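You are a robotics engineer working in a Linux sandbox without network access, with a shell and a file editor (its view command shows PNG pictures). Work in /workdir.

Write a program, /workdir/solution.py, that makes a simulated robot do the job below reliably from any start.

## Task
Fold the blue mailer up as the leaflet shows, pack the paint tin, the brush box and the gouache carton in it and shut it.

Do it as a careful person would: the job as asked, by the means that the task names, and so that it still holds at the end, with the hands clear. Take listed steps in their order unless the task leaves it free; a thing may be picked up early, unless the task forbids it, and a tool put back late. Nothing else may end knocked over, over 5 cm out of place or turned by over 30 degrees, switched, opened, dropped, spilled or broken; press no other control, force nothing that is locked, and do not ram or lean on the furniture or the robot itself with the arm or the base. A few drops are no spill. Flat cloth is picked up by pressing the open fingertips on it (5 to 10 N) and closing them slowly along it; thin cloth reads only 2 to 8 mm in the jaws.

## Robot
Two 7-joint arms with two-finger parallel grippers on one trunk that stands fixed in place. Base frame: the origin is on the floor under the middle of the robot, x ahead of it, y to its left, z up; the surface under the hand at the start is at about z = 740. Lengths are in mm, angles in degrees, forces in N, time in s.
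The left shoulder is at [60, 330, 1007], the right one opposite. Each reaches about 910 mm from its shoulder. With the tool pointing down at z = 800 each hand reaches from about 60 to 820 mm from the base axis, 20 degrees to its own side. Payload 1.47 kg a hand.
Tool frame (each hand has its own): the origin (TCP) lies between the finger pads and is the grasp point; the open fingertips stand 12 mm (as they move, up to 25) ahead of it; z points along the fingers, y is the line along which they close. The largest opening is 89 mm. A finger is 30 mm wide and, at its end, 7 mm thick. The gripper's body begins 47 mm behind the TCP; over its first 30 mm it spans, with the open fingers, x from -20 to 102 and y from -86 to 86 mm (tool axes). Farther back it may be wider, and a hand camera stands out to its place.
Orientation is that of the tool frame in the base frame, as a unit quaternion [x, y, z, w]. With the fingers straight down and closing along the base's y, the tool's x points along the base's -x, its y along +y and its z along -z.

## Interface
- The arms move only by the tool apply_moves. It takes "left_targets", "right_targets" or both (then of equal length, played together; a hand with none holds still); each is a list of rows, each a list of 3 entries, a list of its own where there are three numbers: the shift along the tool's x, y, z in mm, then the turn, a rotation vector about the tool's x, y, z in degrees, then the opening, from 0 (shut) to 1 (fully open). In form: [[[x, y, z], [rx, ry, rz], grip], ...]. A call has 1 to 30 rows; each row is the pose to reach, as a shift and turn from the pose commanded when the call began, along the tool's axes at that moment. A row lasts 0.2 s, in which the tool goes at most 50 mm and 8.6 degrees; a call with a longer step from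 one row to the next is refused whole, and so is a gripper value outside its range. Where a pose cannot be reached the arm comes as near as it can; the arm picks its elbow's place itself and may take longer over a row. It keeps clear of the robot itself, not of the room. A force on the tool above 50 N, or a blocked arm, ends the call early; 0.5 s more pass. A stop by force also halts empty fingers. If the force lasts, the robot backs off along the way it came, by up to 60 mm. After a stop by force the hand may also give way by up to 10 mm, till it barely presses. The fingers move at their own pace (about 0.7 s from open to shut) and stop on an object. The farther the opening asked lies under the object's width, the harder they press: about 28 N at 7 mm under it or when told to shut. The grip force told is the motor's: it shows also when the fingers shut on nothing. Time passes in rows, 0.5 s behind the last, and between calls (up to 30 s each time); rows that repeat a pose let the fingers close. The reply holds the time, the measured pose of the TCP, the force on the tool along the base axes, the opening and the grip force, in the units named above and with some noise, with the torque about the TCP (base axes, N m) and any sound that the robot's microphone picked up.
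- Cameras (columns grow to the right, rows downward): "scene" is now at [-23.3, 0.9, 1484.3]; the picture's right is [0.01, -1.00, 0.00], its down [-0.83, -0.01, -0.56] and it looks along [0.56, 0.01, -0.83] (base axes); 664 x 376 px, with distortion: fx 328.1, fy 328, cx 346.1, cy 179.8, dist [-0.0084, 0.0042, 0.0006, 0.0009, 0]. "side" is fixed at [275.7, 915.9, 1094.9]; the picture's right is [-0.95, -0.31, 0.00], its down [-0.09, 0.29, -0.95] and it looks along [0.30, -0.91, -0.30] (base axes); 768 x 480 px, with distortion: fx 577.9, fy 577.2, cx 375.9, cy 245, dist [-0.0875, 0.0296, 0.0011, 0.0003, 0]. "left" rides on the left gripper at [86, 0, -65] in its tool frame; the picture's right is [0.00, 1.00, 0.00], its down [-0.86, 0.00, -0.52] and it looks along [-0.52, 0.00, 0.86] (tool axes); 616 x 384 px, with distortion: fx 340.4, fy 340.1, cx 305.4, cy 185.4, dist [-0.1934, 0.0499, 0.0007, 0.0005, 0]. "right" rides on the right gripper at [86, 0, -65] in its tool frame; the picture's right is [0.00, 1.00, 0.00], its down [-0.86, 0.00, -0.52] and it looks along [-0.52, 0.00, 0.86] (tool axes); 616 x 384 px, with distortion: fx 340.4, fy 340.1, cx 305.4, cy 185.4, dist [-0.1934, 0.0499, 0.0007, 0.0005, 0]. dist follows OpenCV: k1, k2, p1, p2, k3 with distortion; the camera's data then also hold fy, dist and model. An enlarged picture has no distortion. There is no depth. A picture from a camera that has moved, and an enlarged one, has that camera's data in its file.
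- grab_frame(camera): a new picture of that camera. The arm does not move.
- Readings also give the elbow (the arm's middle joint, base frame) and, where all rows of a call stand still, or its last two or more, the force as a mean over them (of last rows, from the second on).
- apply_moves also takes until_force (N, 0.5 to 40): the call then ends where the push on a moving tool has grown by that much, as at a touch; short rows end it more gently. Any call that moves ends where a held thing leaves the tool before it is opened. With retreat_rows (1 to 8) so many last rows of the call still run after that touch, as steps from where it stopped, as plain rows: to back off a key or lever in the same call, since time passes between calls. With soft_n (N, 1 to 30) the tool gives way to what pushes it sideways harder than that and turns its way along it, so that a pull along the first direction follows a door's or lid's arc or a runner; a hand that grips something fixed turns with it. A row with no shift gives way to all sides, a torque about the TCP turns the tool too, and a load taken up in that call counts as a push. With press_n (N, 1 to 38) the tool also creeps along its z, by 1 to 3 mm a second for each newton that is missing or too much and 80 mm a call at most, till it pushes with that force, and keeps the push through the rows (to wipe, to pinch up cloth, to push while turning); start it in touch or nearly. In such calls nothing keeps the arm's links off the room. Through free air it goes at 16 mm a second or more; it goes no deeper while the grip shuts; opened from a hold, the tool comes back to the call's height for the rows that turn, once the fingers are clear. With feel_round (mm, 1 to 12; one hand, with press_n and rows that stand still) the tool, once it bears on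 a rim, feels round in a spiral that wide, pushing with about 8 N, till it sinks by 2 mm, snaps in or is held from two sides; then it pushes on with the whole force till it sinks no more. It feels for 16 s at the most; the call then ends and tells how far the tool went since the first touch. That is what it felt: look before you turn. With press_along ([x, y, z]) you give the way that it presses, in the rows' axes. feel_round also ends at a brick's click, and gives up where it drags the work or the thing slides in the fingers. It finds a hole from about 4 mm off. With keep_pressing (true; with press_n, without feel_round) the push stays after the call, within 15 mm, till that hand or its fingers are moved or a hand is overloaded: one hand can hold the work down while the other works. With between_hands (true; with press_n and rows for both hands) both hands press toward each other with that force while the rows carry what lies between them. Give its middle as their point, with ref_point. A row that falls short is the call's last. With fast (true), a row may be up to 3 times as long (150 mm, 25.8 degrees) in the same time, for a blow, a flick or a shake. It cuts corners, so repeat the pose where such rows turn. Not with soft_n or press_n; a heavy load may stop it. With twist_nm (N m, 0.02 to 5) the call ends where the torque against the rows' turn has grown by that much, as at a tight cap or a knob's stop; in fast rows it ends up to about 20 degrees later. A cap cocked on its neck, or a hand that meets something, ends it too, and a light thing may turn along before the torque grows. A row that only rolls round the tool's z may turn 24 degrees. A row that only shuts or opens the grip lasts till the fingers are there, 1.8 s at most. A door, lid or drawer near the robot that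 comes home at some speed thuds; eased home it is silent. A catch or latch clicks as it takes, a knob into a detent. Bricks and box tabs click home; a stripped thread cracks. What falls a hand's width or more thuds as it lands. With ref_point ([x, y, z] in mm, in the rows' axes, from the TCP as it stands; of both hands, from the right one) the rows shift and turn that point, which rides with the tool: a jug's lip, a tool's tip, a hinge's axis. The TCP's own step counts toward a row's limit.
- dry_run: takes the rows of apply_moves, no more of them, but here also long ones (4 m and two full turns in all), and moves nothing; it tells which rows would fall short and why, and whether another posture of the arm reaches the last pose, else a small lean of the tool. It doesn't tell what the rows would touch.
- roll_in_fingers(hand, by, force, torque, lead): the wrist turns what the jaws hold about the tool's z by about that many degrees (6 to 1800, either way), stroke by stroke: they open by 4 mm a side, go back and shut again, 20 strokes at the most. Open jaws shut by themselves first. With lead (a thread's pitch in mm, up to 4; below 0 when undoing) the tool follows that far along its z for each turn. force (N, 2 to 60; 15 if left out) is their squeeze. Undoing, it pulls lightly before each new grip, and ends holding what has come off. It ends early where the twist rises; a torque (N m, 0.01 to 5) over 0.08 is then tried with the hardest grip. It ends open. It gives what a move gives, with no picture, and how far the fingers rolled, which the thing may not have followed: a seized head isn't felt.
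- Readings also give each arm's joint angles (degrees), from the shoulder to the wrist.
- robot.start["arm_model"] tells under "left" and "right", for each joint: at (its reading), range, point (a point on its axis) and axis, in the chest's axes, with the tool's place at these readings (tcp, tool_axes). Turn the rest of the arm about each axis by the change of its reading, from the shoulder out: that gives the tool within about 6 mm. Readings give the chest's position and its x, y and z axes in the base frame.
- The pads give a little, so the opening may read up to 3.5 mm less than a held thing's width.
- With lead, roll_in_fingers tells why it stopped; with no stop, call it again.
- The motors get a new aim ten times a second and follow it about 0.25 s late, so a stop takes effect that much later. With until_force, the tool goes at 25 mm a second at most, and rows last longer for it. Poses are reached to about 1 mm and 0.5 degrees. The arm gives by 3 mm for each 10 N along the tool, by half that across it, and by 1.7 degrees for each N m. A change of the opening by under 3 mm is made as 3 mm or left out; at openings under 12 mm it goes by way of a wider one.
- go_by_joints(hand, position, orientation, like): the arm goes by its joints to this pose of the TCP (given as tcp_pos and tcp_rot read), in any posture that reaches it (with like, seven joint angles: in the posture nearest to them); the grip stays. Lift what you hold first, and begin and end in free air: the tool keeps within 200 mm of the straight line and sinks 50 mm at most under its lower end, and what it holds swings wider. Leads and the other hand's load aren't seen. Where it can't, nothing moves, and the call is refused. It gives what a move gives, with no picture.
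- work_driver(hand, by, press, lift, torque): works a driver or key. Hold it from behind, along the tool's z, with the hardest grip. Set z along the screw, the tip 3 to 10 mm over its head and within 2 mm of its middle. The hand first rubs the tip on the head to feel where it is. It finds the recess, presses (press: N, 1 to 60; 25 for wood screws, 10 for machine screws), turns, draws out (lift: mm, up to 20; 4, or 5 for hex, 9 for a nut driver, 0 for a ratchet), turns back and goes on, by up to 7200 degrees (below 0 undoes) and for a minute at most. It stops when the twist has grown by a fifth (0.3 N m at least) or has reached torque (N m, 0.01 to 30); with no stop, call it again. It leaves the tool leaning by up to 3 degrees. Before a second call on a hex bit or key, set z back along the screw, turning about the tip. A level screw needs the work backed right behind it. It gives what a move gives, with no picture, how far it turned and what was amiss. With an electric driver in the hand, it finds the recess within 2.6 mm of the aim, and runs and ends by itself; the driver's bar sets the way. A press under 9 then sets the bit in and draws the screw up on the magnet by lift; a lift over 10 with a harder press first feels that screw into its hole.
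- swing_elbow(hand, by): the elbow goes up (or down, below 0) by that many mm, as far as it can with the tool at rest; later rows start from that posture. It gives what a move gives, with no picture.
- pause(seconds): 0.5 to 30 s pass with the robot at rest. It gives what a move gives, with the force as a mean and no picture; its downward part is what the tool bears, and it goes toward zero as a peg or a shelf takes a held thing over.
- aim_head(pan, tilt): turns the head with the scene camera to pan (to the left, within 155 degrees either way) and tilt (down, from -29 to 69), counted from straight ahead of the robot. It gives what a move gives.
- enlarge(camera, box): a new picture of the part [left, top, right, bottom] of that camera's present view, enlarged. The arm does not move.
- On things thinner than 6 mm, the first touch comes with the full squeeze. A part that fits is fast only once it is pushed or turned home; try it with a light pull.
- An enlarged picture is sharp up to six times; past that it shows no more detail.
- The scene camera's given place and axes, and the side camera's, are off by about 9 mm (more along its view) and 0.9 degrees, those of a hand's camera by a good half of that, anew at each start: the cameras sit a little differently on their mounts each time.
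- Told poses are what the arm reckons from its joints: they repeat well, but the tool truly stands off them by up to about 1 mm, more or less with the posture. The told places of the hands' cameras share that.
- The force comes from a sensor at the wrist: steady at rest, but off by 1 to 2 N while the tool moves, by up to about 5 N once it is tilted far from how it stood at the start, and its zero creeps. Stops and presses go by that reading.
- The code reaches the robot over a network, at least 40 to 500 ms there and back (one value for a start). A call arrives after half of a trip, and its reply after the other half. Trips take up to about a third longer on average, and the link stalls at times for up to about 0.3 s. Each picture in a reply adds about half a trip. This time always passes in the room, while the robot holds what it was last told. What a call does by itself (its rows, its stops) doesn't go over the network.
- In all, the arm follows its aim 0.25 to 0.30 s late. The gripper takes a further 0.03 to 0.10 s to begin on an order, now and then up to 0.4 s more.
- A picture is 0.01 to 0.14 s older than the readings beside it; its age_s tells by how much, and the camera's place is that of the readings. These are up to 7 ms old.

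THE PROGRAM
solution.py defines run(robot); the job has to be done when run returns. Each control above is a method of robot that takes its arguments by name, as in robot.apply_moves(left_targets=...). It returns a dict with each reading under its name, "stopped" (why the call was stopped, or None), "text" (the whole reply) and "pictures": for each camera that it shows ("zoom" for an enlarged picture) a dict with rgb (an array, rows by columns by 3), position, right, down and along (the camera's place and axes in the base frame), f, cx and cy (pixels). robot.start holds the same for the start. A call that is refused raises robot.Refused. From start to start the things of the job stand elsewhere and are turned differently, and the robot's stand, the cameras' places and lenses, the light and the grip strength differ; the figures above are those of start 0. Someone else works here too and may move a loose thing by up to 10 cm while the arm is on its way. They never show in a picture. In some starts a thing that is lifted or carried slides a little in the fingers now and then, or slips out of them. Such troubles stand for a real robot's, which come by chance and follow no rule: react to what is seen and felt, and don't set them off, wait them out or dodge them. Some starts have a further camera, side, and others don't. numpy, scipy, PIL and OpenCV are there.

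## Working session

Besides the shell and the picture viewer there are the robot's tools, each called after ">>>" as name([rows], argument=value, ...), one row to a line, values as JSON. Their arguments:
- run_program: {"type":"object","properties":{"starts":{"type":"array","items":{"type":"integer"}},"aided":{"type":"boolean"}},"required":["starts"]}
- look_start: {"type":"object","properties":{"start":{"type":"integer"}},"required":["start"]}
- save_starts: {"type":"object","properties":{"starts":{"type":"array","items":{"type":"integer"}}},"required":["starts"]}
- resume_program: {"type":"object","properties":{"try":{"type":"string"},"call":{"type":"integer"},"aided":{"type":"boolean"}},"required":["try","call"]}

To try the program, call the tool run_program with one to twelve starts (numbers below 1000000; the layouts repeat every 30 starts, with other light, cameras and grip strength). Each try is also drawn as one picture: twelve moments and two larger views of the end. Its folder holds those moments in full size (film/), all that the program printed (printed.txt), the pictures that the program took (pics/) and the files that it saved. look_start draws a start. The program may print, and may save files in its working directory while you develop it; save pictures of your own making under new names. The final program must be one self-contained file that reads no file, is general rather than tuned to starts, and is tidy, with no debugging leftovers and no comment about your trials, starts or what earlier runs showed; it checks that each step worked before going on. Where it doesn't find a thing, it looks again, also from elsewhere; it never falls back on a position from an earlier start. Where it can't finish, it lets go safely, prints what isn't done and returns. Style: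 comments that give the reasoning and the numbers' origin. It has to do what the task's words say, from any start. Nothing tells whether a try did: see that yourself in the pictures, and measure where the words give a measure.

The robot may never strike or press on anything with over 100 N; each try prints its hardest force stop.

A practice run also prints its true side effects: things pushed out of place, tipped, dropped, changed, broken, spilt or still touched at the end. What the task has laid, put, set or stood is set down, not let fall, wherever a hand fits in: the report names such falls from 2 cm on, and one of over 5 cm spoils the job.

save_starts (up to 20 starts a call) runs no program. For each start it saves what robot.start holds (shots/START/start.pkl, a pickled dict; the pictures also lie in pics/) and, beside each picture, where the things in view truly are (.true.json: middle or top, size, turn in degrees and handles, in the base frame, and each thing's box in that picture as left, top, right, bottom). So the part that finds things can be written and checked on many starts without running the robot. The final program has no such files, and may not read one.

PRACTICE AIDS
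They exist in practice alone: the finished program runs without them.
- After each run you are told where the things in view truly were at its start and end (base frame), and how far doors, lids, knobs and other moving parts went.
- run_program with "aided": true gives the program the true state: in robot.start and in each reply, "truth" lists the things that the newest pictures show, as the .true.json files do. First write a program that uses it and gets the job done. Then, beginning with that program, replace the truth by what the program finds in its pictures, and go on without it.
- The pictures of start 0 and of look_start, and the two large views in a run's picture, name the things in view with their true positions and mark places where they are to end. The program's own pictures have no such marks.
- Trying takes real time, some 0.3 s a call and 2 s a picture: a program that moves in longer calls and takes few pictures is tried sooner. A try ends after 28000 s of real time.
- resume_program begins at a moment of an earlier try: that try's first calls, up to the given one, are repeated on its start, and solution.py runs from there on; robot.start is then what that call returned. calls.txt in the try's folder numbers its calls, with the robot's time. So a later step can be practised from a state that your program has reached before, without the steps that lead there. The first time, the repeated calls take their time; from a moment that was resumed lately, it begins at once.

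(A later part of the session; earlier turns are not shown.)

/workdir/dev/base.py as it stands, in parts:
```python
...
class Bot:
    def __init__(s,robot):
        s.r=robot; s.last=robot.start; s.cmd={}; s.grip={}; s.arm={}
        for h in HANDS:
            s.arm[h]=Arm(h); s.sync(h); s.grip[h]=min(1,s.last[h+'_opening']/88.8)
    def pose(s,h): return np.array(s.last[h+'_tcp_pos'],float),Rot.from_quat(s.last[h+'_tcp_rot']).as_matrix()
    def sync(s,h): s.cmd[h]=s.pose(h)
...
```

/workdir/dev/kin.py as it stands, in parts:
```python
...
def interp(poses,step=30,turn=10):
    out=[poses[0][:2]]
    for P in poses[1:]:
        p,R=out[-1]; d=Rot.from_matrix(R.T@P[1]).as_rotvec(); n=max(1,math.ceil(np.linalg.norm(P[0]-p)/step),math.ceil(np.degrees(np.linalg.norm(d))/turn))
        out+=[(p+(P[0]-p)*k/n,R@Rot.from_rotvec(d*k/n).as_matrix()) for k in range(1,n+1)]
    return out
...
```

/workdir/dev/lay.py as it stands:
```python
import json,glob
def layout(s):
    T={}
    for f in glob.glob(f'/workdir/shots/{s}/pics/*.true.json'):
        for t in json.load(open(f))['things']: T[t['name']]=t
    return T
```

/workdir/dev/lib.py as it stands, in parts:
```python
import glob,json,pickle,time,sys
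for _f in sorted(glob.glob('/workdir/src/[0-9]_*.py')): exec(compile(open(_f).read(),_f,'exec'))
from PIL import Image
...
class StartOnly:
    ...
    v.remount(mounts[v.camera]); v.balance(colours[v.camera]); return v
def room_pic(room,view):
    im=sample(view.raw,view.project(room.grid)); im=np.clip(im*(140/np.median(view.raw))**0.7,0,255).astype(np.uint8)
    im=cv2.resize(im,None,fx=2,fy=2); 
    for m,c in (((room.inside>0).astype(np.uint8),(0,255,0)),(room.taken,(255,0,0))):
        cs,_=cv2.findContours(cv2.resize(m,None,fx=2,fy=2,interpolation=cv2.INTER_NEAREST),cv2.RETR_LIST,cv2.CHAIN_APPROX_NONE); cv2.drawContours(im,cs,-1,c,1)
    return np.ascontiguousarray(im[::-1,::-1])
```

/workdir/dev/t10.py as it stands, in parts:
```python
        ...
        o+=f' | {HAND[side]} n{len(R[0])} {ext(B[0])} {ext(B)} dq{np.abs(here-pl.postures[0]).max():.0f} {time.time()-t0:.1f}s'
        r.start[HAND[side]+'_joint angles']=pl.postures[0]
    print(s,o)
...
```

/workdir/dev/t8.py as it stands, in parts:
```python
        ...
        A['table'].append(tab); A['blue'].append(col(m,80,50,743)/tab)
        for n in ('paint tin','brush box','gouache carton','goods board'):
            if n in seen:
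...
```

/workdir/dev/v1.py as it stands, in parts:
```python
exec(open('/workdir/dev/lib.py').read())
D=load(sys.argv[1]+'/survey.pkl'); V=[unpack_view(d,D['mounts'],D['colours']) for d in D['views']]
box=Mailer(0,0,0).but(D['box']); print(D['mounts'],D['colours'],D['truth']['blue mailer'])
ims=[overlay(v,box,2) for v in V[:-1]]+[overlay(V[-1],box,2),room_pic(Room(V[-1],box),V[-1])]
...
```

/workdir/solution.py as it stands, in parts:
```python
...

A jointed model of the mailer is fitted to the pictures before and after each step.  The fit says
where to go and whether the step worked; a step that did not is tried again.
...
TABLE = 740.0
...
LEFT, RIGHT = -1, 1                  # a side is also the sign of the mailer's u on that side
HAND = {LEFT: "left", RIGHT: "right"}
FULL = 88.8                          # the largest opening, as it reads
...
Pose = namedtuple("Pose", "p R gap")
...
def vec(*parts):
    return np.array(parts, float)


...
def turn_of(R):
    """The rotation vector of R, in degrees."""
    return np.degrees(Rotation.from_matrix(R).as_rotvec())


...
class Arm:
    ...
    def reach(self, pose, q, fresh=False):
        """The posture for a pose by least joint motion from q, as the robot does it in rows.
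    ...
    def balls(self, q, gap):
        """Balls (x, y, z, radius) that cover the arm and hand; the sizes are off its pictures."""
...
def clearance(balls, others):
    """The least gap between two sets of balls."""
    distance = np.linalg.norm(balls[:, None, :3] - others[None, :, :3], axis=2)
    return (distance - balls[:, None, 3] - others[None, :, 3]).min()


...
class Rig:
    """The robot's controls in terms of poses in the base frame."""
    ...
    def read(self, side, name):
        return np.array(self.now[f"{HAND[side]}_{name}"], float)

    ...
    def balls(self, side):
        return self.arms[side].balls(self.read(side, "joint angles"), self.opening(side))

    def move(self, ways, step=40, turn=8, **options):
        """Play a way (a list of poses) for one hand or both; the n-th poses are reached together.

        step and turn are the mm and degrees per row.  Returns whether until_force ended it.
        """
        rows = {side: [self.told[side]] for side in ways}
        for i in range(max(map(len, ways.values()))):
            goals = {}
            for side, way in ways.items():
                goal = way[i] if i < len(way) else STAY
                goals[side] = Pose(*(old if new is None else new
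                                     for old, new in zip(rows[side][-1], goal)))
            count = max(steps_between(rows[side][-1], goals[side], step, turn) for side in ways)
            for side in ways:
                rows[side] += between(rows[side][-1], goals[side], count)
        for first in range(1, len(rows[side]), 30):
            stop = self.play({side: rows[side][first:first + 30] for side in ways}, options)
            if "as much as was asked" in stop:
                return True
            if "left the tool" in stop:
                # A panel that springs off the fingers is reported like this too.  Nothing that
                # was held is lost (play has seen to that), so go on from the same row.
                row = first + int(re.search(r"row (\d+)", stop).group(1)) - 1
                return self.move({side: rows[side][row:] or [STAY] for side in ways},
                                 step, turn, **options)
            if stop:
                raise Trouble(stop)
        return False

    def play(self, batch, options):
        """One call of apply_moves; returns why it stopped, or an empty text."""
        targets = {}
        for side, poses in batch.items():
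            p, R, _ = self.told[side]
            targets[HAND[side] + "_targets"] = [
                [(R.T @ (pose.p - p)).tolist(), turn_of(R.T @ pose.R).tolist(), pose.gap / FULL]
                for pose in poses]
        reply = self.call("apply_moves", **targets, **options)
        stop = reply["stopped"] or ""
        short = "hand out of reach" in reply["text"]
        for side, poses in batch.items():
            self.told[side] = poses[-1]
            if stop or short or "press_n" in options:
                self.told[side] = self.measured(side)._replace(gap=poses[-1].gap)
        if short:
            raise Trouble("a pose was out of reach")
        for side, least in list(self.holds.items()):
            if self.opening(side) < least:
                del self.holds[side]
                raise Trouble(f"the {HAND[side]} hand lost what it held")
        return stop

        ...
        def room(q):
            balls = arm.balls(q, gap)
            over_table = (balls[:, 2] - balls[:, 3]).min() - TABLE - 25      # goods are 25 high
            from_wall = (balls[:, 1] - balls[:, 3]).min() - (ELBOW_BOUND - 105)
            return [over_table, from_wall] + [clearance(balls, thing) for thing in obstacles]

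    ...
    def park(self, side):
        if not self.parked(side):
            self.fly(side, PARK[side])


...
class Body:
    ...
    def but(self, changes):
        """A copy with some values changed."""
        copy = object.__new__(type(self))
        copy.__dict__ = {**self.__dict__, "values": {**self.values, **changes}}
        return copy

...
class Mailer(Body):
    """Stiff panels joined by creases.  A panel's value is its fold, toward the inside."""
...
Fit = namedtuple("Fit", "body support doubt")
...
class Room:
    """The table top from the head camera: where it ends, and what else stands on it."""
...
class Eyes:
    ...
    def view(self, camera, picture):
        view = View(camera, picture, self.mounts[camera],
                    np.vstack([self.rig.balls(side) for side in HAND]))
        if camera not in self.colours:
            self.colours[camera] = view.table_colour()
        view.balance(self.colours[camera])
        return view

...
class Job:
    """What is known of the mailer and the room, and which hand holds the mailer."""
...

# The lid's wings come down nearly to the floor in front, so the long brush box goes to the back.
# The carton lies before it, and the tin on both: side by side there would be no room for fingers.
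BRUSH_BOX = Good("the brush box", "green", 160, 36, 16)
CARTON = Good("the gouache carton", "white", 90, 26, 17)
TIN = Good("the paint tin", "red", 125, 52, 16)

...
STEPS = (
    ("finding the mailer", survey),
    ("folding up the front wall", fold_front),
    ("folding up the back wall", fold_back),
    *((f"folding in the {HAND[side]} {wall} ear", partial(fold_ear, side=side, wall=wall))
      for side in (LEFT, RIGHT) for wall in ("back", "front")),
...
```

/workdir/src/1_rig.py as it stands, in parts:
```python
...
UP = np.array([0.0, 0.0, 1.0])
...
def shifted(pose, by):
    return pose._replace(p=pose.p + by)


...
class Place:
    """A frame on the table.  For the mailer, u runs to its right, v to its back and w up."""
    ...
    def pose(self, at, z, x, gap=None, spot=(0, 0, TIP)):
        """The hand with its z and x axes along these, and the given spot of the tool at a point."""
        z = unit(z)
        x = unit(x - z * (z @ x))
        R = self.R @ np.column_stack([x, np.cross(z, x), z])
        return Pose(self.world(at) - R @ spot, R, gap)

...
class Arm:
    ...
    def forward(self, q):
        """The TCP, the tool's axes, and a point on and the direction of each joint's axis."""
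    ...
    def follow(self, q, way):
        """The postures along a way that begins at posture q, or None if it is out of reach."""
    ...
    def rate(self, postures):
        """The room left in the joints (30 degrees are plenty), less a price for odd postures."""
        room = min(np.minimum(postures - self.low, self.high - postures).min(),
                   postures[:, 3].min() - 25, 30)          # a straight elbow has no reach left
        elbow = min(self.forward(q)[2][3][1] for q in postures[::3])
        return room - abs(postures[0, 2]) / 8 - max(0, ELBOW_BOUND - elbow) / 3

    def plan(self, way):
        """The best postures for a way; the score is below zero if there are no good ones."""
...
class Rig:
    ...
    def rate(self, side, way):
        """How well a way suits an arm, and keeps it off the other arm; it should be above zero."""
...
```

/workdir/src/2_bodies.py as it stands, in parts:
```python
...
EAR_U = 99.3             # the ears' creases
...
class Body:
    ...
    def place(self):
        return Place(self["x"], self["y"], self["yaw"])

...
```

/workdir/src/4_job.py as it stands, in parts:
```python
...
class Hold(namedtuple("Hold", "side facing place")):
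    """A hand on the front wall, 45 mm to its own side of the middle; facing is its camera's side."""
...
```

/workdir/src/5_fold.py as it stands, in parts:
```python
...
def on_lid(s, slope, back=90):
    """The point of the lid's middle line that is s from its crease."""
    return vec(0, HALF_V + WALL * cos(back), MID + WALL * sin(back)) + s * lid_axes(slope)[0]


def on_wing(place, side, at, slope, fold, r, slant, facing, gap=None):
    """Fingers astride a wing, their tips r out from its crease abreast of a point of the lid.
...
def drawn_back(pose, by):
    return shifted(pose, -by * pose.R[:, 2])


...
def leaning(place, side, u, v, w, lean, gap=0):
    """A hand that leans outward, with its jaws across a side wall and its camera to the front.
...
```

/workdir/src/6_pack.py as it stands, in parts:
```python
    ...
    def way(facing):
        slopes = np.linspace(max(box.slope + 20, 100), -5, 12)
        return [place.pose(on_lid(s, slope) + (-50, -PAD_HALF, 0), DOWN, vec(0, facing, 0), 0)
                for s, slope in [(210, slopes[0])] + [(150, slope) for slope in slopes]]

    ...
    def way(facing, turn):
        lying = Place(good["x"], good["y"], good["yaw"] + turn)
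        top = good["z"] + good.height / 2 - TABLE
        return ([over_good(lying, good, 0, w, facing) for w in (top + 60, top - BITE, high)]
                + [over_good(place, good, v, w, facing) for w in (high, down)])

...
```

```bash
cd /workdir; python3 - <<'E'
p='dev/lib.py'; s=open(p).read()
s=s.replace("for _f in sorted(glob.glob('/workdir/src/[0-9]_*.py')): exec(compile(open(_f).read(),_f,'exec'))","exec(compile(''.join(open(_f).read() for _f in sorted(glob.glob('/workdir/src/[0-9]_*.py'))),'/workdir/solution.py','exec'))")
s=s.replace("def room_pic(room,view):","def room_pic(room,view):")
open(p,'w').write(s)
E
cat > dev/fake.py <<'E'
exec(open('/workdir/dev/lib.py').read())
class Fake(StartOnly):
    def __init__(s,n):
        super().__init__(n); r=Rig(s); s.arms=r.arms; s.q={k:r.read(k,'joint angles') for k in HAND}; s.cmd=dict(r.told); s.t=0; s.stat={}; s.job=None; s.f=0; s.via=0
    def low(s,k,v):
        if v<s.stat.get(k,(999,))[0]: s.stat[k]=(v,s.t)
    def check(s,side,kind):
        a=s.arms[side]; q=s.q[side]; B=a.balls(q,s.cmd[side].gap)
        s.low('jnt',np.minimum(q-a.low,a.high-q).min()); s.low('elb',q[3]-25)
        s.low('arm'+kind,clearance(B,s.arms[-side].balls(s.q[-side],s.cmd[-side].gap)))
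        s.low('wall',(B[:,1]-B[:,3]).min()+480); s.low('tab',(B[:-8,2]-B[:-8,3]).min()-TABLE)
        if s.job.room is not None:
            tall=s.job.room.balls[s.job.room.balls[:,2]>TABLE+70]
            if len(tall): s.low('leaf',clearance(B,tall)+15)
            if kind=='F': s.low('boxF',clearance(B,s.job.box.balls()))
    def reply(s,stopped=None,text=''):
        o=dict(stopped=stopped,text=text,time_s=s.t); s.f=2-s.f
        for k,h in HAND.items():
            p,R,g=s.cmd[k]; o.update({h+'_tcp_pos':p,h+'_tcp_rot':Rotation.from_matrix(R).as_quat(),h+'_opening':4.5 if g<1 else g+(5 if round(g) in (31,21,47) else 0),h+'_joint angles':s.q[k],h+'_force':vec(s.t*3%17,0,0)})
        return o
    def apply_moves(s,until_force=None,**k):
        T={side:k[h+'_targets'] for side,h in HAND.items() if h+'_targets' in k}; n=len(next(iter(T.values()))); c0=dict(s.cmd); text=''; stop=None
        if until_force and until_force<5: n=max(1,int(n*0.45 if until_force==2 else n*0.75)); stop='as much as was asked'
        for i in range(n):
            for side,rows in T.items():
                d,r,g=rows[i]; p,R,_=c0[side]; P=Pose(p+R@d,R@Rotation.from_rotvec(np.radians(r)).as_matrix(),g*FULL); assert 0<=g<=1,g
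                assert np.linalg.norm(P.p-s.cmd[side].p)<=50 and np.linalg.norm(turn_of(P.R.T@s.cmd[side].R))<8.6
                q=s.arms[side].reach(P,s.q[side])
                if q is None: text='hand out of reach'; continue
                s.q[side]=q; s.cmd[side]=P
                if abs(P.gap-10)<0.01: text+='\nheard: click, click'
            if i%3==0 or i==n-1:
                for side in T: s.check(side,'')
        s.t+=0.2*n+1; return s.reply(stop,text)
    def go_by_joints(s,hand,position,orientation,like):
        side=LEFT if hand=='left' else RIGHT; q0=s.q[side]; q1=np.array(like)
        for q in np.linspace(q0,q1,int(abs(q1-q0).max()/8)+3): s.q[side]=q; s.check(side,'F')
        s.cmd[side]=Pose(np.array(position),Rotation.from_quat(orientation).as_matrix(),s.cmd[side].gap); s.t+=2+abs(q1-q0).max()/60; return s.reply()
    def pause(s,seconds): s.t+=seconds+0.5; return s.reply()
    def aim_head(s,**k): return s.reply()
NAMES={'red':'paint tin','green':'brush box','white':'gouache carton'}
def test(n,only=None,verbose=False,shift=(0,0,0)):
    global find,fit
    r=Fake(n); job=Job(r); r.job=job; T=layout(n); m=T['blue mailer']
    job.box=Mailer(*m['centre'][:2],m['yaw']); v=job.eyes.view('scene',r.start['pictures']['scene']); job.room=Room([v],job.box)
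    job.box=Mailer(*(vec(*m['centre'][:2],m['yaw'])+shift))
    job.rig.things=lambda:[job.box.balls(),job.room.balls]
    job.look=lambda *a,**k: job.box
    job.eyes.grab=lambda c:None
    def find(job,g):
        t=T.get(NAMES[g.colour]) or T['goods board']; return g.but(dict(x=t['centre'][0],y=t['centre'][1],yaw=t['yaw'],z=757)),None
    fit=lambda b,*a,**k: Fit(b,1,{})
    for side in (RIGHT,LEFT): job.rig.park(side)
    LIM=dict(jnt=6,elb=0,arm=5,armF=5,wall=0,tab=5,leaf=10,boxF=5); out=[]; t0=time.time()
    for name,step in STEPS[1:only]:
        r.stat={}
        try: step(job)
        except Trouble as t: out.append(f'{name}: TROUBLE {t} {r.stat}'); break
        bad={k:round(v[0]) for k,v in r.stat.items() if verbose or v[0]<LIM[k]}
        if bad: out.append(f'{name[-22:]}: {bad}'.replace("'",''))
    print(n,f't={r.t:.0f} cpu={time.time()-t0:.0f}',' '.join(f'({p.x:.0f},{p.y:.0f},{p.yaw:.0f})' for p in job.stations.values()),*out,sep='\n   ' if verbose else ' | ',flush=True)
if __name__=='__main__':
    for n in sys.argv[1:]: test(int(n),verbose=len(sys.argv)==2)
E
python3 dev/fake.py 0
```

```text
0
   t=226 cpu=6
   (450,245,-66) (480,170,-50) (450,290,-90)
   ding up the front wall: {jnt: 18, elb: 55, arm: 25, wall: 37, tab: 61, leaf: 181, armF: 75, boxF: 94}
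   lding up the back wall: {jnt: 5, elb: 55, armF: 177, wall: 32, tab: 22, leaf: 297, boxF: 59, arm: 78}
   g in the left back ear: {jnt: 13, elb: 71, arm: 63, wall: 88, tab: 49, leaf: 299, armF: 195, boxF: 58}
    in the left front ear: {jnt: -1, elb: 129, arm: 39, wall: 590, tab: 49, leaf: 428, armF: 132, boxF: 32}
   folding in the right back ear: TROUBLE the left arm cannot reach there {'jnt': (np.float64(9.093889389672682), np.float64(219.10838060729432)), 'elb': (np.float64(47.50817100202296), np.float64(211.50838060729433)), 'arm': (np.float64(66.15679638722239), np.float64(219.10838060729432)), 'wall': (np.float64(22.978921892211588), np.float64(202.9307168770795)), 'tab': (np.float64(92.50098802948867), np.float64(195.48941131592085)), 'leaf': (np.float64(238.64728928971226), np.float64(220.70838060729432)), 'armF': (np.float64(66.15679638722239), np.float64(220.70838060729432)), 'boxF': (np.float64(43.06203251363873), np.float64(195.48941131592085))}
```

```bash
cd /workdir; cat > dev/t11.py <<'E'
exec(open('/workdir/dev/lib.py').read())
rig=Rig(StartOnly(0))
def ways(place,side):
    W=[]
    for end,behind in ((1,-54),(-1,-26)):
        f=lambda out,inward,w=17: leaning(place,side,EAR_U+out,end*(63-inward),w,46)
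        W.append([f(100,behind,90),f(70,behind),f(36,behind),f(35,17),f(-32,44),f(100,40,60)])
    f=lambda u,w,lean=50,gap=0: leaning(place,side,u,-15,w,lean,gap)
    W.append([f(275,90),f(270,12),f(192,92),f(104,130),f(55,75,0,75),f(55,32,0,75)])
    return W
def det(side,way):
    p=rig.arms[side].plan(way)
    if p.postures is None: return -99,'   --'
    a=rig.arms[side]; m=np.minimum(p.postures-a.low,a.high-p.postures).min(0)
    return p.score,f'{p.score:3.0f}j{m.argmin()+1}'
side=int(sys.argv[1])
for yaw in ((-50,-62,-74,-86) if side<0 else (-80,-90,-100,-110)):
  for y in ((60,120,180) if side<0 else (230,290,350)):
    o=''
    for x in (400,460,520):
        P=Place(x,y,yaw); D=[det(side,w)[1] for w in ways(P,side)]
        H=[det(-side,[Hold(-side,f,P).pose(a,r) for a,r in ((65,135),(65,43),(90,46))])[1] for f in (-1,1)]
        o+=f' | {x}: '+' '.join(D)+' H'+' '.join(H)
    print(yaw,y,o,flush=True)
E
(python3 dev/t11.py -1 > /tmp/a.txt &  python3 dev/t11.py 1 > /tmp/b.txt; wait); cat /tmp/a.txt /tmp/b.txt
```

```text
-50 60  | 400:  -5j4    -- -14j4 H 17j4  17j4 | 460:   4j4    --    -- H 25j4  25j4 | 520:  16j4   5j4    -- H 30j4  30j4
-50 120  | 400:   2j4    --  -6j4 H 26j4  25j7 | 460:   5j4    --    -- H 30j4  30j4 | 520:  17j4  -1j4 -40j7 H 30j4  30j4
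-50 180  | 400:   2j4  -1j4 -12j7 H 30j4  30j7 | 460:  11j4  -4j4 -16j7 H 30j4  30j4 | 520:  21j4    -- -28j7 H 30j4  30j4
-62 60  | 400:   4j4    -- -22j7 H 19j4  15j4 | 460:  16j4  -4j4 -30j7 H 26j4  24j4 | 520:  27j4   6j4 -63j7 H 30j4  30j4
-62 120  | 400:  10j4  -4j4 -11j7 H 30j4   8j7 | 460:  30j4  -0j4 -18j7 H 30j4  27j7 | 520:  30j4  19j4 -46j7 H 30j4  30j7
-62 180  | 400:  27j4  11j4  -1j7 H 30j4  18j7 | 460:  30j6   4j4  -6j5 H 30j4  27j7 | 520:  30j4  13j4   5j5 H 30j4  30j7
-74 60  | 400:  30j4   0j4 -13j7 H 25j4 -11j7 | 460:  30j4   8j4 -30j7 H 30j4   2j7 | 520:  30j7  19j4  14j5 H 30j4  22j7
-74 120  | 400:  30j6  17j4  -2j7 H 30j4  -5j7 | 460:  30j4  13j4   1j5 H 30j4   9j7 | 520:  30j7  23j4  13j5 H 30j4  22j7
-74 180  | 400:  28j6   9j4   7j7 H 30j4   2j7 | 460:  30j4  18j4  -8j5 H 30j4  12j7 | 520:  30j7  30j6  -0j5 H 30j4  24j7
-86 60  | 400:  30j4  13j4  -1j5 H 30j4  -7j5 | 460:  30j7  30j6  11j5 H 30j4  -7j5 | 520:  30j7  30j4   9j6 H 30j4   4j7
-86 120  | 400:  30j4  16j4   3j7 H 30j4   9j5 | 460:  30j7  30j6  -3j5 H 30j4 -10j5 | 520:  30j7  30j4   3j5 H 30j4   6j7
-86 180  | 400:  30j4  28j5  12j7 H 30j4  10j5 | 460:  30j7  30j4  -3j5 H 30j4  -1j7 | 520:  30j7  30j4   2j5 H 30j4   8j7
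-80 230  | 400:  25j7  30j4 -41j7 H   --    -- | 460:  21j7  30j7 -33j7 H  2j4   2j4 | 520:  13j7  26j7 -28j7 H  7j4  11j4
-80 290  | 400:  20j7  30j7 -41j7 H   --    -- | 460:  15j7  30j6 -36j7 H   --    -- | 520:   4j7  19j7 -34j7 H  8j4   8j4
-80 350  | 400:  14j7  30j6 -44j7 H   --    -- | 460:   6j7  17j7 -42j7 H   --    -- | 520:    --  10j7    -- H  7j4   7j4
-90 230  | 400:  30j6  29j4 -53j7 H   --    -- | 460:  23j6  30j7 -46j7 H-11j7  -2j4 | 520:  18j7  30j6 -40j7 H  9j4   9j4
-90 290  | 400:  30j6  30j7 -53j7 H   --    -- | 460:  18j7  28j7 -48j7 H   --    -- | 520:  12j7  29j6 -45j7 H  8j4   8j4
-90 350  | 400:  20j2  26j7 -55j7 H   --    -- | 460:  11j7  30j2 -53j7 H -1j4  -3j4 | 520:   3j7  11j7    -- H  9j4  10j4
-100 230  | 400:  30j7  28j4  15j6 H   --    -- | 460:  30j6  30j4 -57j7 H -2j4  -2j4 | 520:  30j6  30j7 -52j7 H 10j4  10j4
-100 290  | 400:  30j4  30j5  26j4 H   --    -- | 460:  30j6  30j4 -59j7 H  1j4   0j4 | 520:  16j7  30j4 -56j7 H 11j4  11j4
-100 350  | 400:  30j4  30j4  30j4 H   --    -- | 460:  30j2  30j4  27j4 H  5j4   5j4 | 520:   6j7  27j2    -- H 15j4  10j4
-110 230  | 400:  30j5  13j4  10j6 H   --    -- | 460:  30j7  22j5  18j4 H  3j4   3j4 | 520:  30j4  30j4 -63j7 H 14j4  10j4
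-110 290  | 400:  30j4  23j4  13j4 H -4j4 -14j7 | 460:  30j4  29j4  22j4 H  6j4   2j4 | 520:  30j4  30j4  30j4 H 17j4  12j4
-110 350  | 400:  30j4  30j4  21j4 H  3j4  -2j4 | 460:  30j4  30j4  29j4 H 12j4   7j4 | 520:  30j2  30j4    -- H 21j4 -11j7
```

```bash
cd /workdir; cat > dev/t12.py <<'E'
exec(open('/workdir/dev/t11.py').read().split('side=int')[0])
np.set_printoptions(precision=0)
def allp(side,way):
    a=rig.arms[side]; toward=way[0].p-a.points[0]; heading=math.degrees(math.atan2(toward[1],toward[0]))*a.axes[0][2]
    for swing in (0,25,-25,50,-50,75,-75):
        found=[]
        for roll in (0,90,-90):
            q=a.reach(way[0],vec(heading,10,swing,100,roll,70,0),fresh=True)
            if q is None or any(abs(q-o).max()<10 for o in found): continue
            found.append(q); P=a.follow(q,way)
            if P is not None: print(swing,roll,P[0],P[len(P)//2],P[-1],round(a.rate(P)),a.forward(P[0])[2][3])
for side,P in ((1,(450,290,-90)),(1,(460,290,-110)),(-1,(460,150,-72)),(-1,(460,150,-100))):
    print(side,P); allp(side,ways(Place(*P),side)[2])
E
python3 dev/t12.py
```

```text
1 (450, 290, -90)
0 0 [ 28.  11.   0. 135.  85.  43. 136.] [ 37.  19.   6. 121.  88.  33. 147.] [ 65.  46. -15.  81.  13.  54. 227.] -53 [ 157. -280. 1284.]
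25 0 [  4.  12.  25. 136.  82.  38. 136.] [ 15.  22.  30. 121.  82.  25. 147.] [ 57.  45.  -4.  81.   4.  54. 232.] -60 [ 168. -301. 1283.]
-25 0 [ 52.  12. -25. 135.  88.  48. 135.] [ 60.  20. -19. 121.  92.  40. 147.] [ 76.  50. -31.  80.  28.  57. 219.] -48 [ 146. -258. 1283.]
50 0 [-20.  17.  50. 136.  78.  32. 138.] [ -2.  28.  50. 122.  73.  17. 151.] [ 54.  45.   0.  81.  -0.  54. 234.] -66 [ 184. -333. 1278.]
-50 0 [ 75.  17. -50. 135.  92.  54. 135.] [ 81.  25. -43. 121.  98.  48. 147.] [ 86.  57. -48.  79.  44.  64. 212.] -44 [ 129. -226. 1277.]
75 0 [-43.  35.  75. 139.  55.  14. 151.] [-14.  37.  65. 125.  56.   7. 162.] [ 53.  45.   2.  81.  -2.  54. 235.] -83 [ 226. -413. 1240.]
-75 0 [ 96.  35. -75. 136. 101.  72. 137.] [100.  38. -66. 122. 106.  63. 150.] [ 94.  67. -66.  77.  61.  73. 206.] -41 [  92. -147. 1240.]
1 (460, 290, -110)
0 0 [ 30.  16.   0. 159. -44. -46. -85.] [ 33.  23.   9. 137. -39. -31. -77.] [ 26.  54.  45.  81. -41.  62. -82.] 22 [ 173. -265. 1275.]
0 90 [ 48.  -0.   0. 149. 133.  23. 120.] [ 50.  16.   6. 124. 130.  13. 129.] [ 71.  46. -20.  82.  17.  55. 247.] -72 [  94. -293. 1300.]
25 0 [  6.  17.  25. 160. -38. -42. -93.] [ 15.  25.  31. 139. -24. -28. -95.] [ 37.  48.  27.  82. -24.  56. -90.] 18 [ 187. -295. 1274.]
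-25 0 [ 54.  18. -25. 157. -48. -50. -77.] [ 55.  24. -16. 134. -49. -36. -62.] [ 24.  56.  49.  80. -45.  63. -80.] 21 [ 157. -234. 1271.]
-25 90 [ 73.  -0. -25. 149. 133.  23. 120.] [ 74.  16. -19. 126. 127.  18. 137.] [ 78.  49. -30.  82.  26.  57. 242.] -71 [  95. -293. 1300.]
50 0 [ -17.   22.   50.  162.  -27.  -38. -107.] [   4.   29.   47.  141.   -7.  -26. -114.] [  52.   44.    6.   83.   -5.   53. -100.] 13 [ 206. -332. 1266.]
-50 90 [ 98.  -1. -50. 149. 133.  23. 120.] [ 98.  20. -44. 127. 124.  24. 145.] [ 87.  54. -44.  81.  40.  61. 236.] -68 [  96. -294. 1300.]
-75 90 [123.  -1. -75. 148. 134.  22. 119.] [116.  30. -64. 129. 123.  34. 155.] [ 92.  60. -54.  80.  50.  66. 231.] -67 [  99. -297. 1300.]
-1 (460, 150, -72)
0 0 [-47.   2.   0. 146.  46.  70. 120.] [-36.  -9.  11. 155.  62.  62. 129.] [-42.   2.  56. 150.  -3.  29. 215.] -40 [ 102.  375. 1298.]
0 -90 [ -53.   33.    0.  123. -137.  -66.  -68.] [ -45.   23.   10.  136. -125.  -57.  -63.] [   9.   24.    7.  117. -185.  -39.   37.] -10 [ 181.  491. 1226.]
25 0 [-72.   2.  25. 146.  45.  69. 120.] [-62. -11.  37. 154.  65.  67. 127.] [-77. -24.  96. 148.  42.  37. 182.] -10 [  99.  378. 1298.]
-25 0 [-22.   2. -25. 146.  46.  70. 119.] [-10.  -9. -14. 155.  59.  59. 131.] [-10.   1.  24. 150.  -1.  29. 213.] -41 [ 106.  372. 1298.]
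-25 -90 [ -31.   35.  -25.  125. -127.  -74.  -78.] [ -19.   23.  -18.  137. -117.  -64.  -70.] [  27.   25.  -16.  117. -170.  -39.   22.] 0 [ 225.  456. 1220.]
50 0 [-97.   3.  50. 146.  44.  68. 121.] [-90. -20.  64. 153.  71.  76. 123.] [-75. -58.  91. 144.  70.  64. 164.] 3 [  94.  382. 1298.]
50 -90 [ -92.   45.   50.  119. -167.  -54.  -36.] [ -86.   40.   60.  130. -157.  -41.  -30.] [  -9.   26.   30.  118. -200.  -40.   52.] -31 [  90.  563. 1189.]
-50 0 [  3.   3. -50. 146.  47.  71. 119.] [ 18. -12. -41. 156.  55.  54. 134.] [ 13.   1.   1. 150.  -0.  29. 212.] -44 [ 111.  367. 1298.]
75 90 [-122.    6.   75.  147.   41.   66.  124.] [-141.   21.  117.  157.   45.   47.  141.] [-155.   -1.  169.  150.    0.   29.  212.] -48 [  79.  396. 1297.]
-75 0 [ 28.   8. -75. 145.  51.  75. 116.] [ 37. -20. -61. 157.  47.  48. 140.] [ 24.   1. -10. 150.   0.  29. 212.] -48 [ 131.  350. 1295.]
-1 (460, 150, -100)
0 0 [-32.  32.   0. 102.  34.  86. 122.] [-25.  17.   5. 121.  42.  76. 127.] [ -6.   8.  16. 141.  -4.  31. 185.] -10 [ 228.  437. 1228.]
0 -90 [ -32.   67.    0.   56. -145.  -95.  -52.] [ -26.   47.    5.   90. -142.  -78.  -52.] [  16.   31.   -7.  106. -175.  -43.   -3.] -1 [ 305.  485. 1075.]
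25 0 [-53.  34.  25. 103.  24.  81. 130.] [-51.  20.  33. 122.  35.  71. 132.] [-32.  11.  42. 141. -14.  32. 191.] -20 [ 199.  480. 1223.]
25 -90 [ -42.   69.   25.   55. -165.  -91.  -40.] [ -43.   51.   31.   88. -160.  -72.  -37.] [   0.   31.   15.  106. -191.  -44.   12.] -19 [ 289.  510. 1067.]
-25 0 [-12.  35. -25. 101.  44.  93. 116.] [  1.  19. -23. 120.  48.  82. 123.] [ 24.   8. -12. 141.   3.  31. 179.] -9 [ 256.  394. 1221.]
50 0 [-74.  44.  50. 104.   8.  77. 142.] [-77.  32.  62. 124.  18.  64. 145.] [-54.  19.  63. 140. -30.  35. 203.] -34 [ 162.  536. 1195.]
-50 0 [  7.  44. -50.  99.  56. 104. 108.] [ 28.  28. -54. 119.  57.  92. 116.] [ 70.  15. -57. 140.  23.  33. 164.] -9 [ 291.  344. 1194.]
75 0 [-89.  69.  75. 103. -21.  79. 165.] [-91.  66.  82. 123. -19.  64. 175.] [-61.  26.  70. 139. -40.  39. 210.] -45 [ 116.  607. 1100.]
75 90 [-161.  -99.   75.   97.  106.  156.  100.] [-138.  -99.   75.  117.  105.  157.  106.] [ -96. -129.   70.  135.  109.  130.  133.] -22 [352. 284. 973.]
-75 0 [ 19.  64. -75.  97.  73. 123. 100.] [ 45.  57. -82. 117.  75. 118. 106.] [ 94.  82. -92. 134.  83.  86. 130.] 21 [ 331.  291. 1123.]
```

```bash
cd /workdir; cat > dev/t11.py <<'E'
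exec(open('/workdir/dev/lib.py').read())
rig=Rig(StartOnly(0))
def ways(place,side):
    W=[]
    for end,behind in ((1,-54),(-1,-26)):
        f=lambda out,inward,w=17: leaning(place,side,EAR_U+out,end*(63-inward),w,46)
        W.append([f(100,behind,90),f(70,behind),f(36,behind),f(35,17),f(-32,44),f(100,40,60)])
    f=lambda u,w,lean=50,gap=0: leaning(place,side,u,-15,w,lean,gap)
    W.append([f(275,90),f(270,12),f(192,92),f(104,130),f(55,75,0,75),f(55,32,0,75)])
    return W
def backway(place,side):
    sl,fx,s,r,top=(15,-1,80,19,105) if side<0 else (0,1,55,15,112)
    pin=lambda b,l,f: on_wing(place,side,on_lid(s,l,b),l,f,r,sl,fx)
    return [shifted(pin(0,0,40),place.R@(90*side,0,80)),shifted(pin(0,0,40),place.R@(90*side,0,0))]+[pin(b,np.interp(b,(0,40,110,158),(0,85,90,top)),np.interp(b,(15,45),(40,0))) for b in range(0,161,20)]+[pin(90,76,-25),drawn_back(pin(90,78,0),90)]
def det(side,way):
    p=rig.arms[side].plan(way)
    if p.postures is None: return -99,'   --'
    a=rig.arms[side]; m=np.minimum(p.postures-a.low,a.high-p.postures).min(0)
    return p.score,f'{p.score:3.0f}j{m.argmin()+1}'
side=int(sys.argv[1])
for yaw in (-105,-115,-125,-135):
  for y in ((170,230,290) if side<0 else (230,290,350)):
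    o=''
    for x in (400,460,520):
        P=Place(x,y,yaw); D=[det(side,w)[1] for w in ways(P,side)+([backway(P,1)] if side>0 else [])]
        H=[det(-side,[shifted(Hold(-side,f,P).pose(68,95),40*UP)]+[Hold(-side,f,P).pose(a,r) for a,r in ((68,95),(68,43),(90,46))])[1] for f in (-1,1)]
        o+=f' |{x}:'+''.join(D)+' H'+''.join(H)
    print(yaw,y,o,flush=True)
E
(python3 dev/t11.py -1 > /tmp/a.txt &  python3 dev/t11.py 1 > /tmp/b.txt; wait); cat /tmp/a.txt /tmp/b.txt
```

```text
-105 170  |400: 30j7 30j4  1j7 H 30j4 16j6 |460: 30j7 30j4 -0j7 H 30j4-14j7 |520: 21j7 30j7  8j7 H 30j4 -3j7
-105 230  |400: 30j7 30j4 11j7 H 30j4 -5j7 |460: 30j7 30j7  8j7 H 30j2-10j7 |520:   -- 30j7 16j7 H 30j2 -1j7
-105 290  |400: 30j7 30j4 20j7 H 30j2 -3j7 |460: 26j7 30j7 17j7 H 30j2 -9j7 |520:   -- 30j7   -- H 22j4 -0j7
-115 170  |400: 30j7 30j4  9j7 H 30j4  5j5 |460: 28j7 30j7 12j7 H 30j4 -2j7 |520:   -- 30j7   -- H 30j2 -7j7
-115 230  |400: 30j7 30j4 19j7 H 30j2  6j7 |460: 13j7 30j7 20j7 H 30j2  1j7 |520:   -- 30j7   -- H 30j2 -4j7
-115 290  |400: 30j7 30j4 28j7 H 30j4  8j7 |460:   -- 30j7   -- H 26j4  2j7 |520:   -- 25j7   -- H  6j4 -6j7
-125 170  |400: 30j7 30j7 19j7 H 30j4 13j7 |460:   -- 30j7   -- H 30j2  9j7 |520:   -- 24j7   -- H 30j2  4j7
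-125 230  |400: 30j7 30j7 28j7 H 30j2 17j7 |460:   -- 30j7   -- H 30j4 12j7 |520:   --   --   -- H 27j4  6j7
-125 290  |400: 16j4 30j7   -- H   --   -- |460:   -- 30j7   -- H   --   -- |520:   --   --   -- H   --   --
-135 170  |400: 12j4 30j7  7j7 H 30j2 25j7 |460:   -- 30j7   -- H 30j2 20j7 |520:   --   --   -- H 30j4 15j7
-135 230  |400:   -- 30j7   -- H 27j4 22j7 |460:   -- 20j4   -- H 12j4 12j7 |520:   --   --   -- H   --   --
-135 290  |400:   -- 30j2   -- H   --   -- |460:   --   --   -- H   --   -- |520:   --   --   -- H   --   --
-105 230  |400: 30j7 20j5 14j4-13j7 H   --   -- |460: 30j4 30j5-62j7-11j7 H  4j4  4j4 |520: 30j6 30j4-57j7 -8j7 H 16j4 16j4
-105 290  |400: 30j7 24j4 18j4 -3j7 H -5j4 -5j4 |460: 30j4 30j4 30j4 -3j7 H  6j4  6j4 |520: 30j2 30j4-61j7 -3j7 H 17j4 17j4
-105 350  |400: 30j4 30j4 25j4 -4j7 H  1j4  1j4 |460: 30j4 30j4 30j4 -2j5 H 11j4  7j7 |520:  7j7 30j2   --  4j7 H 21j4  6j7
-115 230  |400: 24j5 14j4  3j5-16j5 H -3j4 -3j4 |460: 30j5 19j4 11j4 -8j5 H  9j4  9j4 |520: 30j4 27j4 22j4 -1j7 H 21j4 13j7
-115 290  |400: 28j4 25j4 10j4-13j5 H  1j4  1j4 |460: 30j4 29j4 17j4 -6j5 H 12j4  7j4 |520: 30j4 30j4 27j4 -2j7 H 23j4  4j7
-115 350  |400: 30j4 30j4 19j4 -9j6 H  8j4  3j4 |460: 30j4 30j4 26j4 -8j6 H 17j4  4j7 |520: 30j6 30j4 -2j4-10j5 H 27j4 -3j7
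-125 230  |400: 16j4 16j5 12j5-25j6 H  3j4  3j4 |460: 23j4 22j4  6j4-19j5 H 15j4 10j4 |520: 30j4 28j4 13j4-14j5 H 26j4  2j7
-125 290  |400: 24j4 26j5 17j5-15j6 H  8j4  3j4 |460: 30j4 27j4 16j4-11j6 H 18j4 -1j7 |520: 30j4 30j4 22j4 -8j6 H 29j4 -5j7
-125 350  |400: 30j4 30j5 25j5 -5j6 H 14j4 -6j7 |460: 30j4 30j5 27j4 -3j6 H 24j4-16j7 |520: 30j4 29j5   --  0j6 H 30j4-11j7
-135 230  |400: 12j4 30j4 19j4-19j6 H 10j4  5j4 |460: 19j4 30j5 24j4-15j6 H 21j4 -8j7 |520: 28j4 26j5 16j4-12j6 H 30j4 -7j7
-135 290  |400: 22j4 30j4 30j4 -8j6 H 15j4 -7j7 |460: 28j4 30j5 30j4 -7j6 H 25j4-18j7 |520: 30j4 30j5 25j5 -3j6 H 30j4-13j7
-135 350  |400: 29j5 30j4 30j4  4j6 H 21j4-26j7 |460: 30j4 30j5 28j5  3j6 H 30j4-12j5 |520: 30j4 30j5   --  7j6 H 30j4-12j5
```

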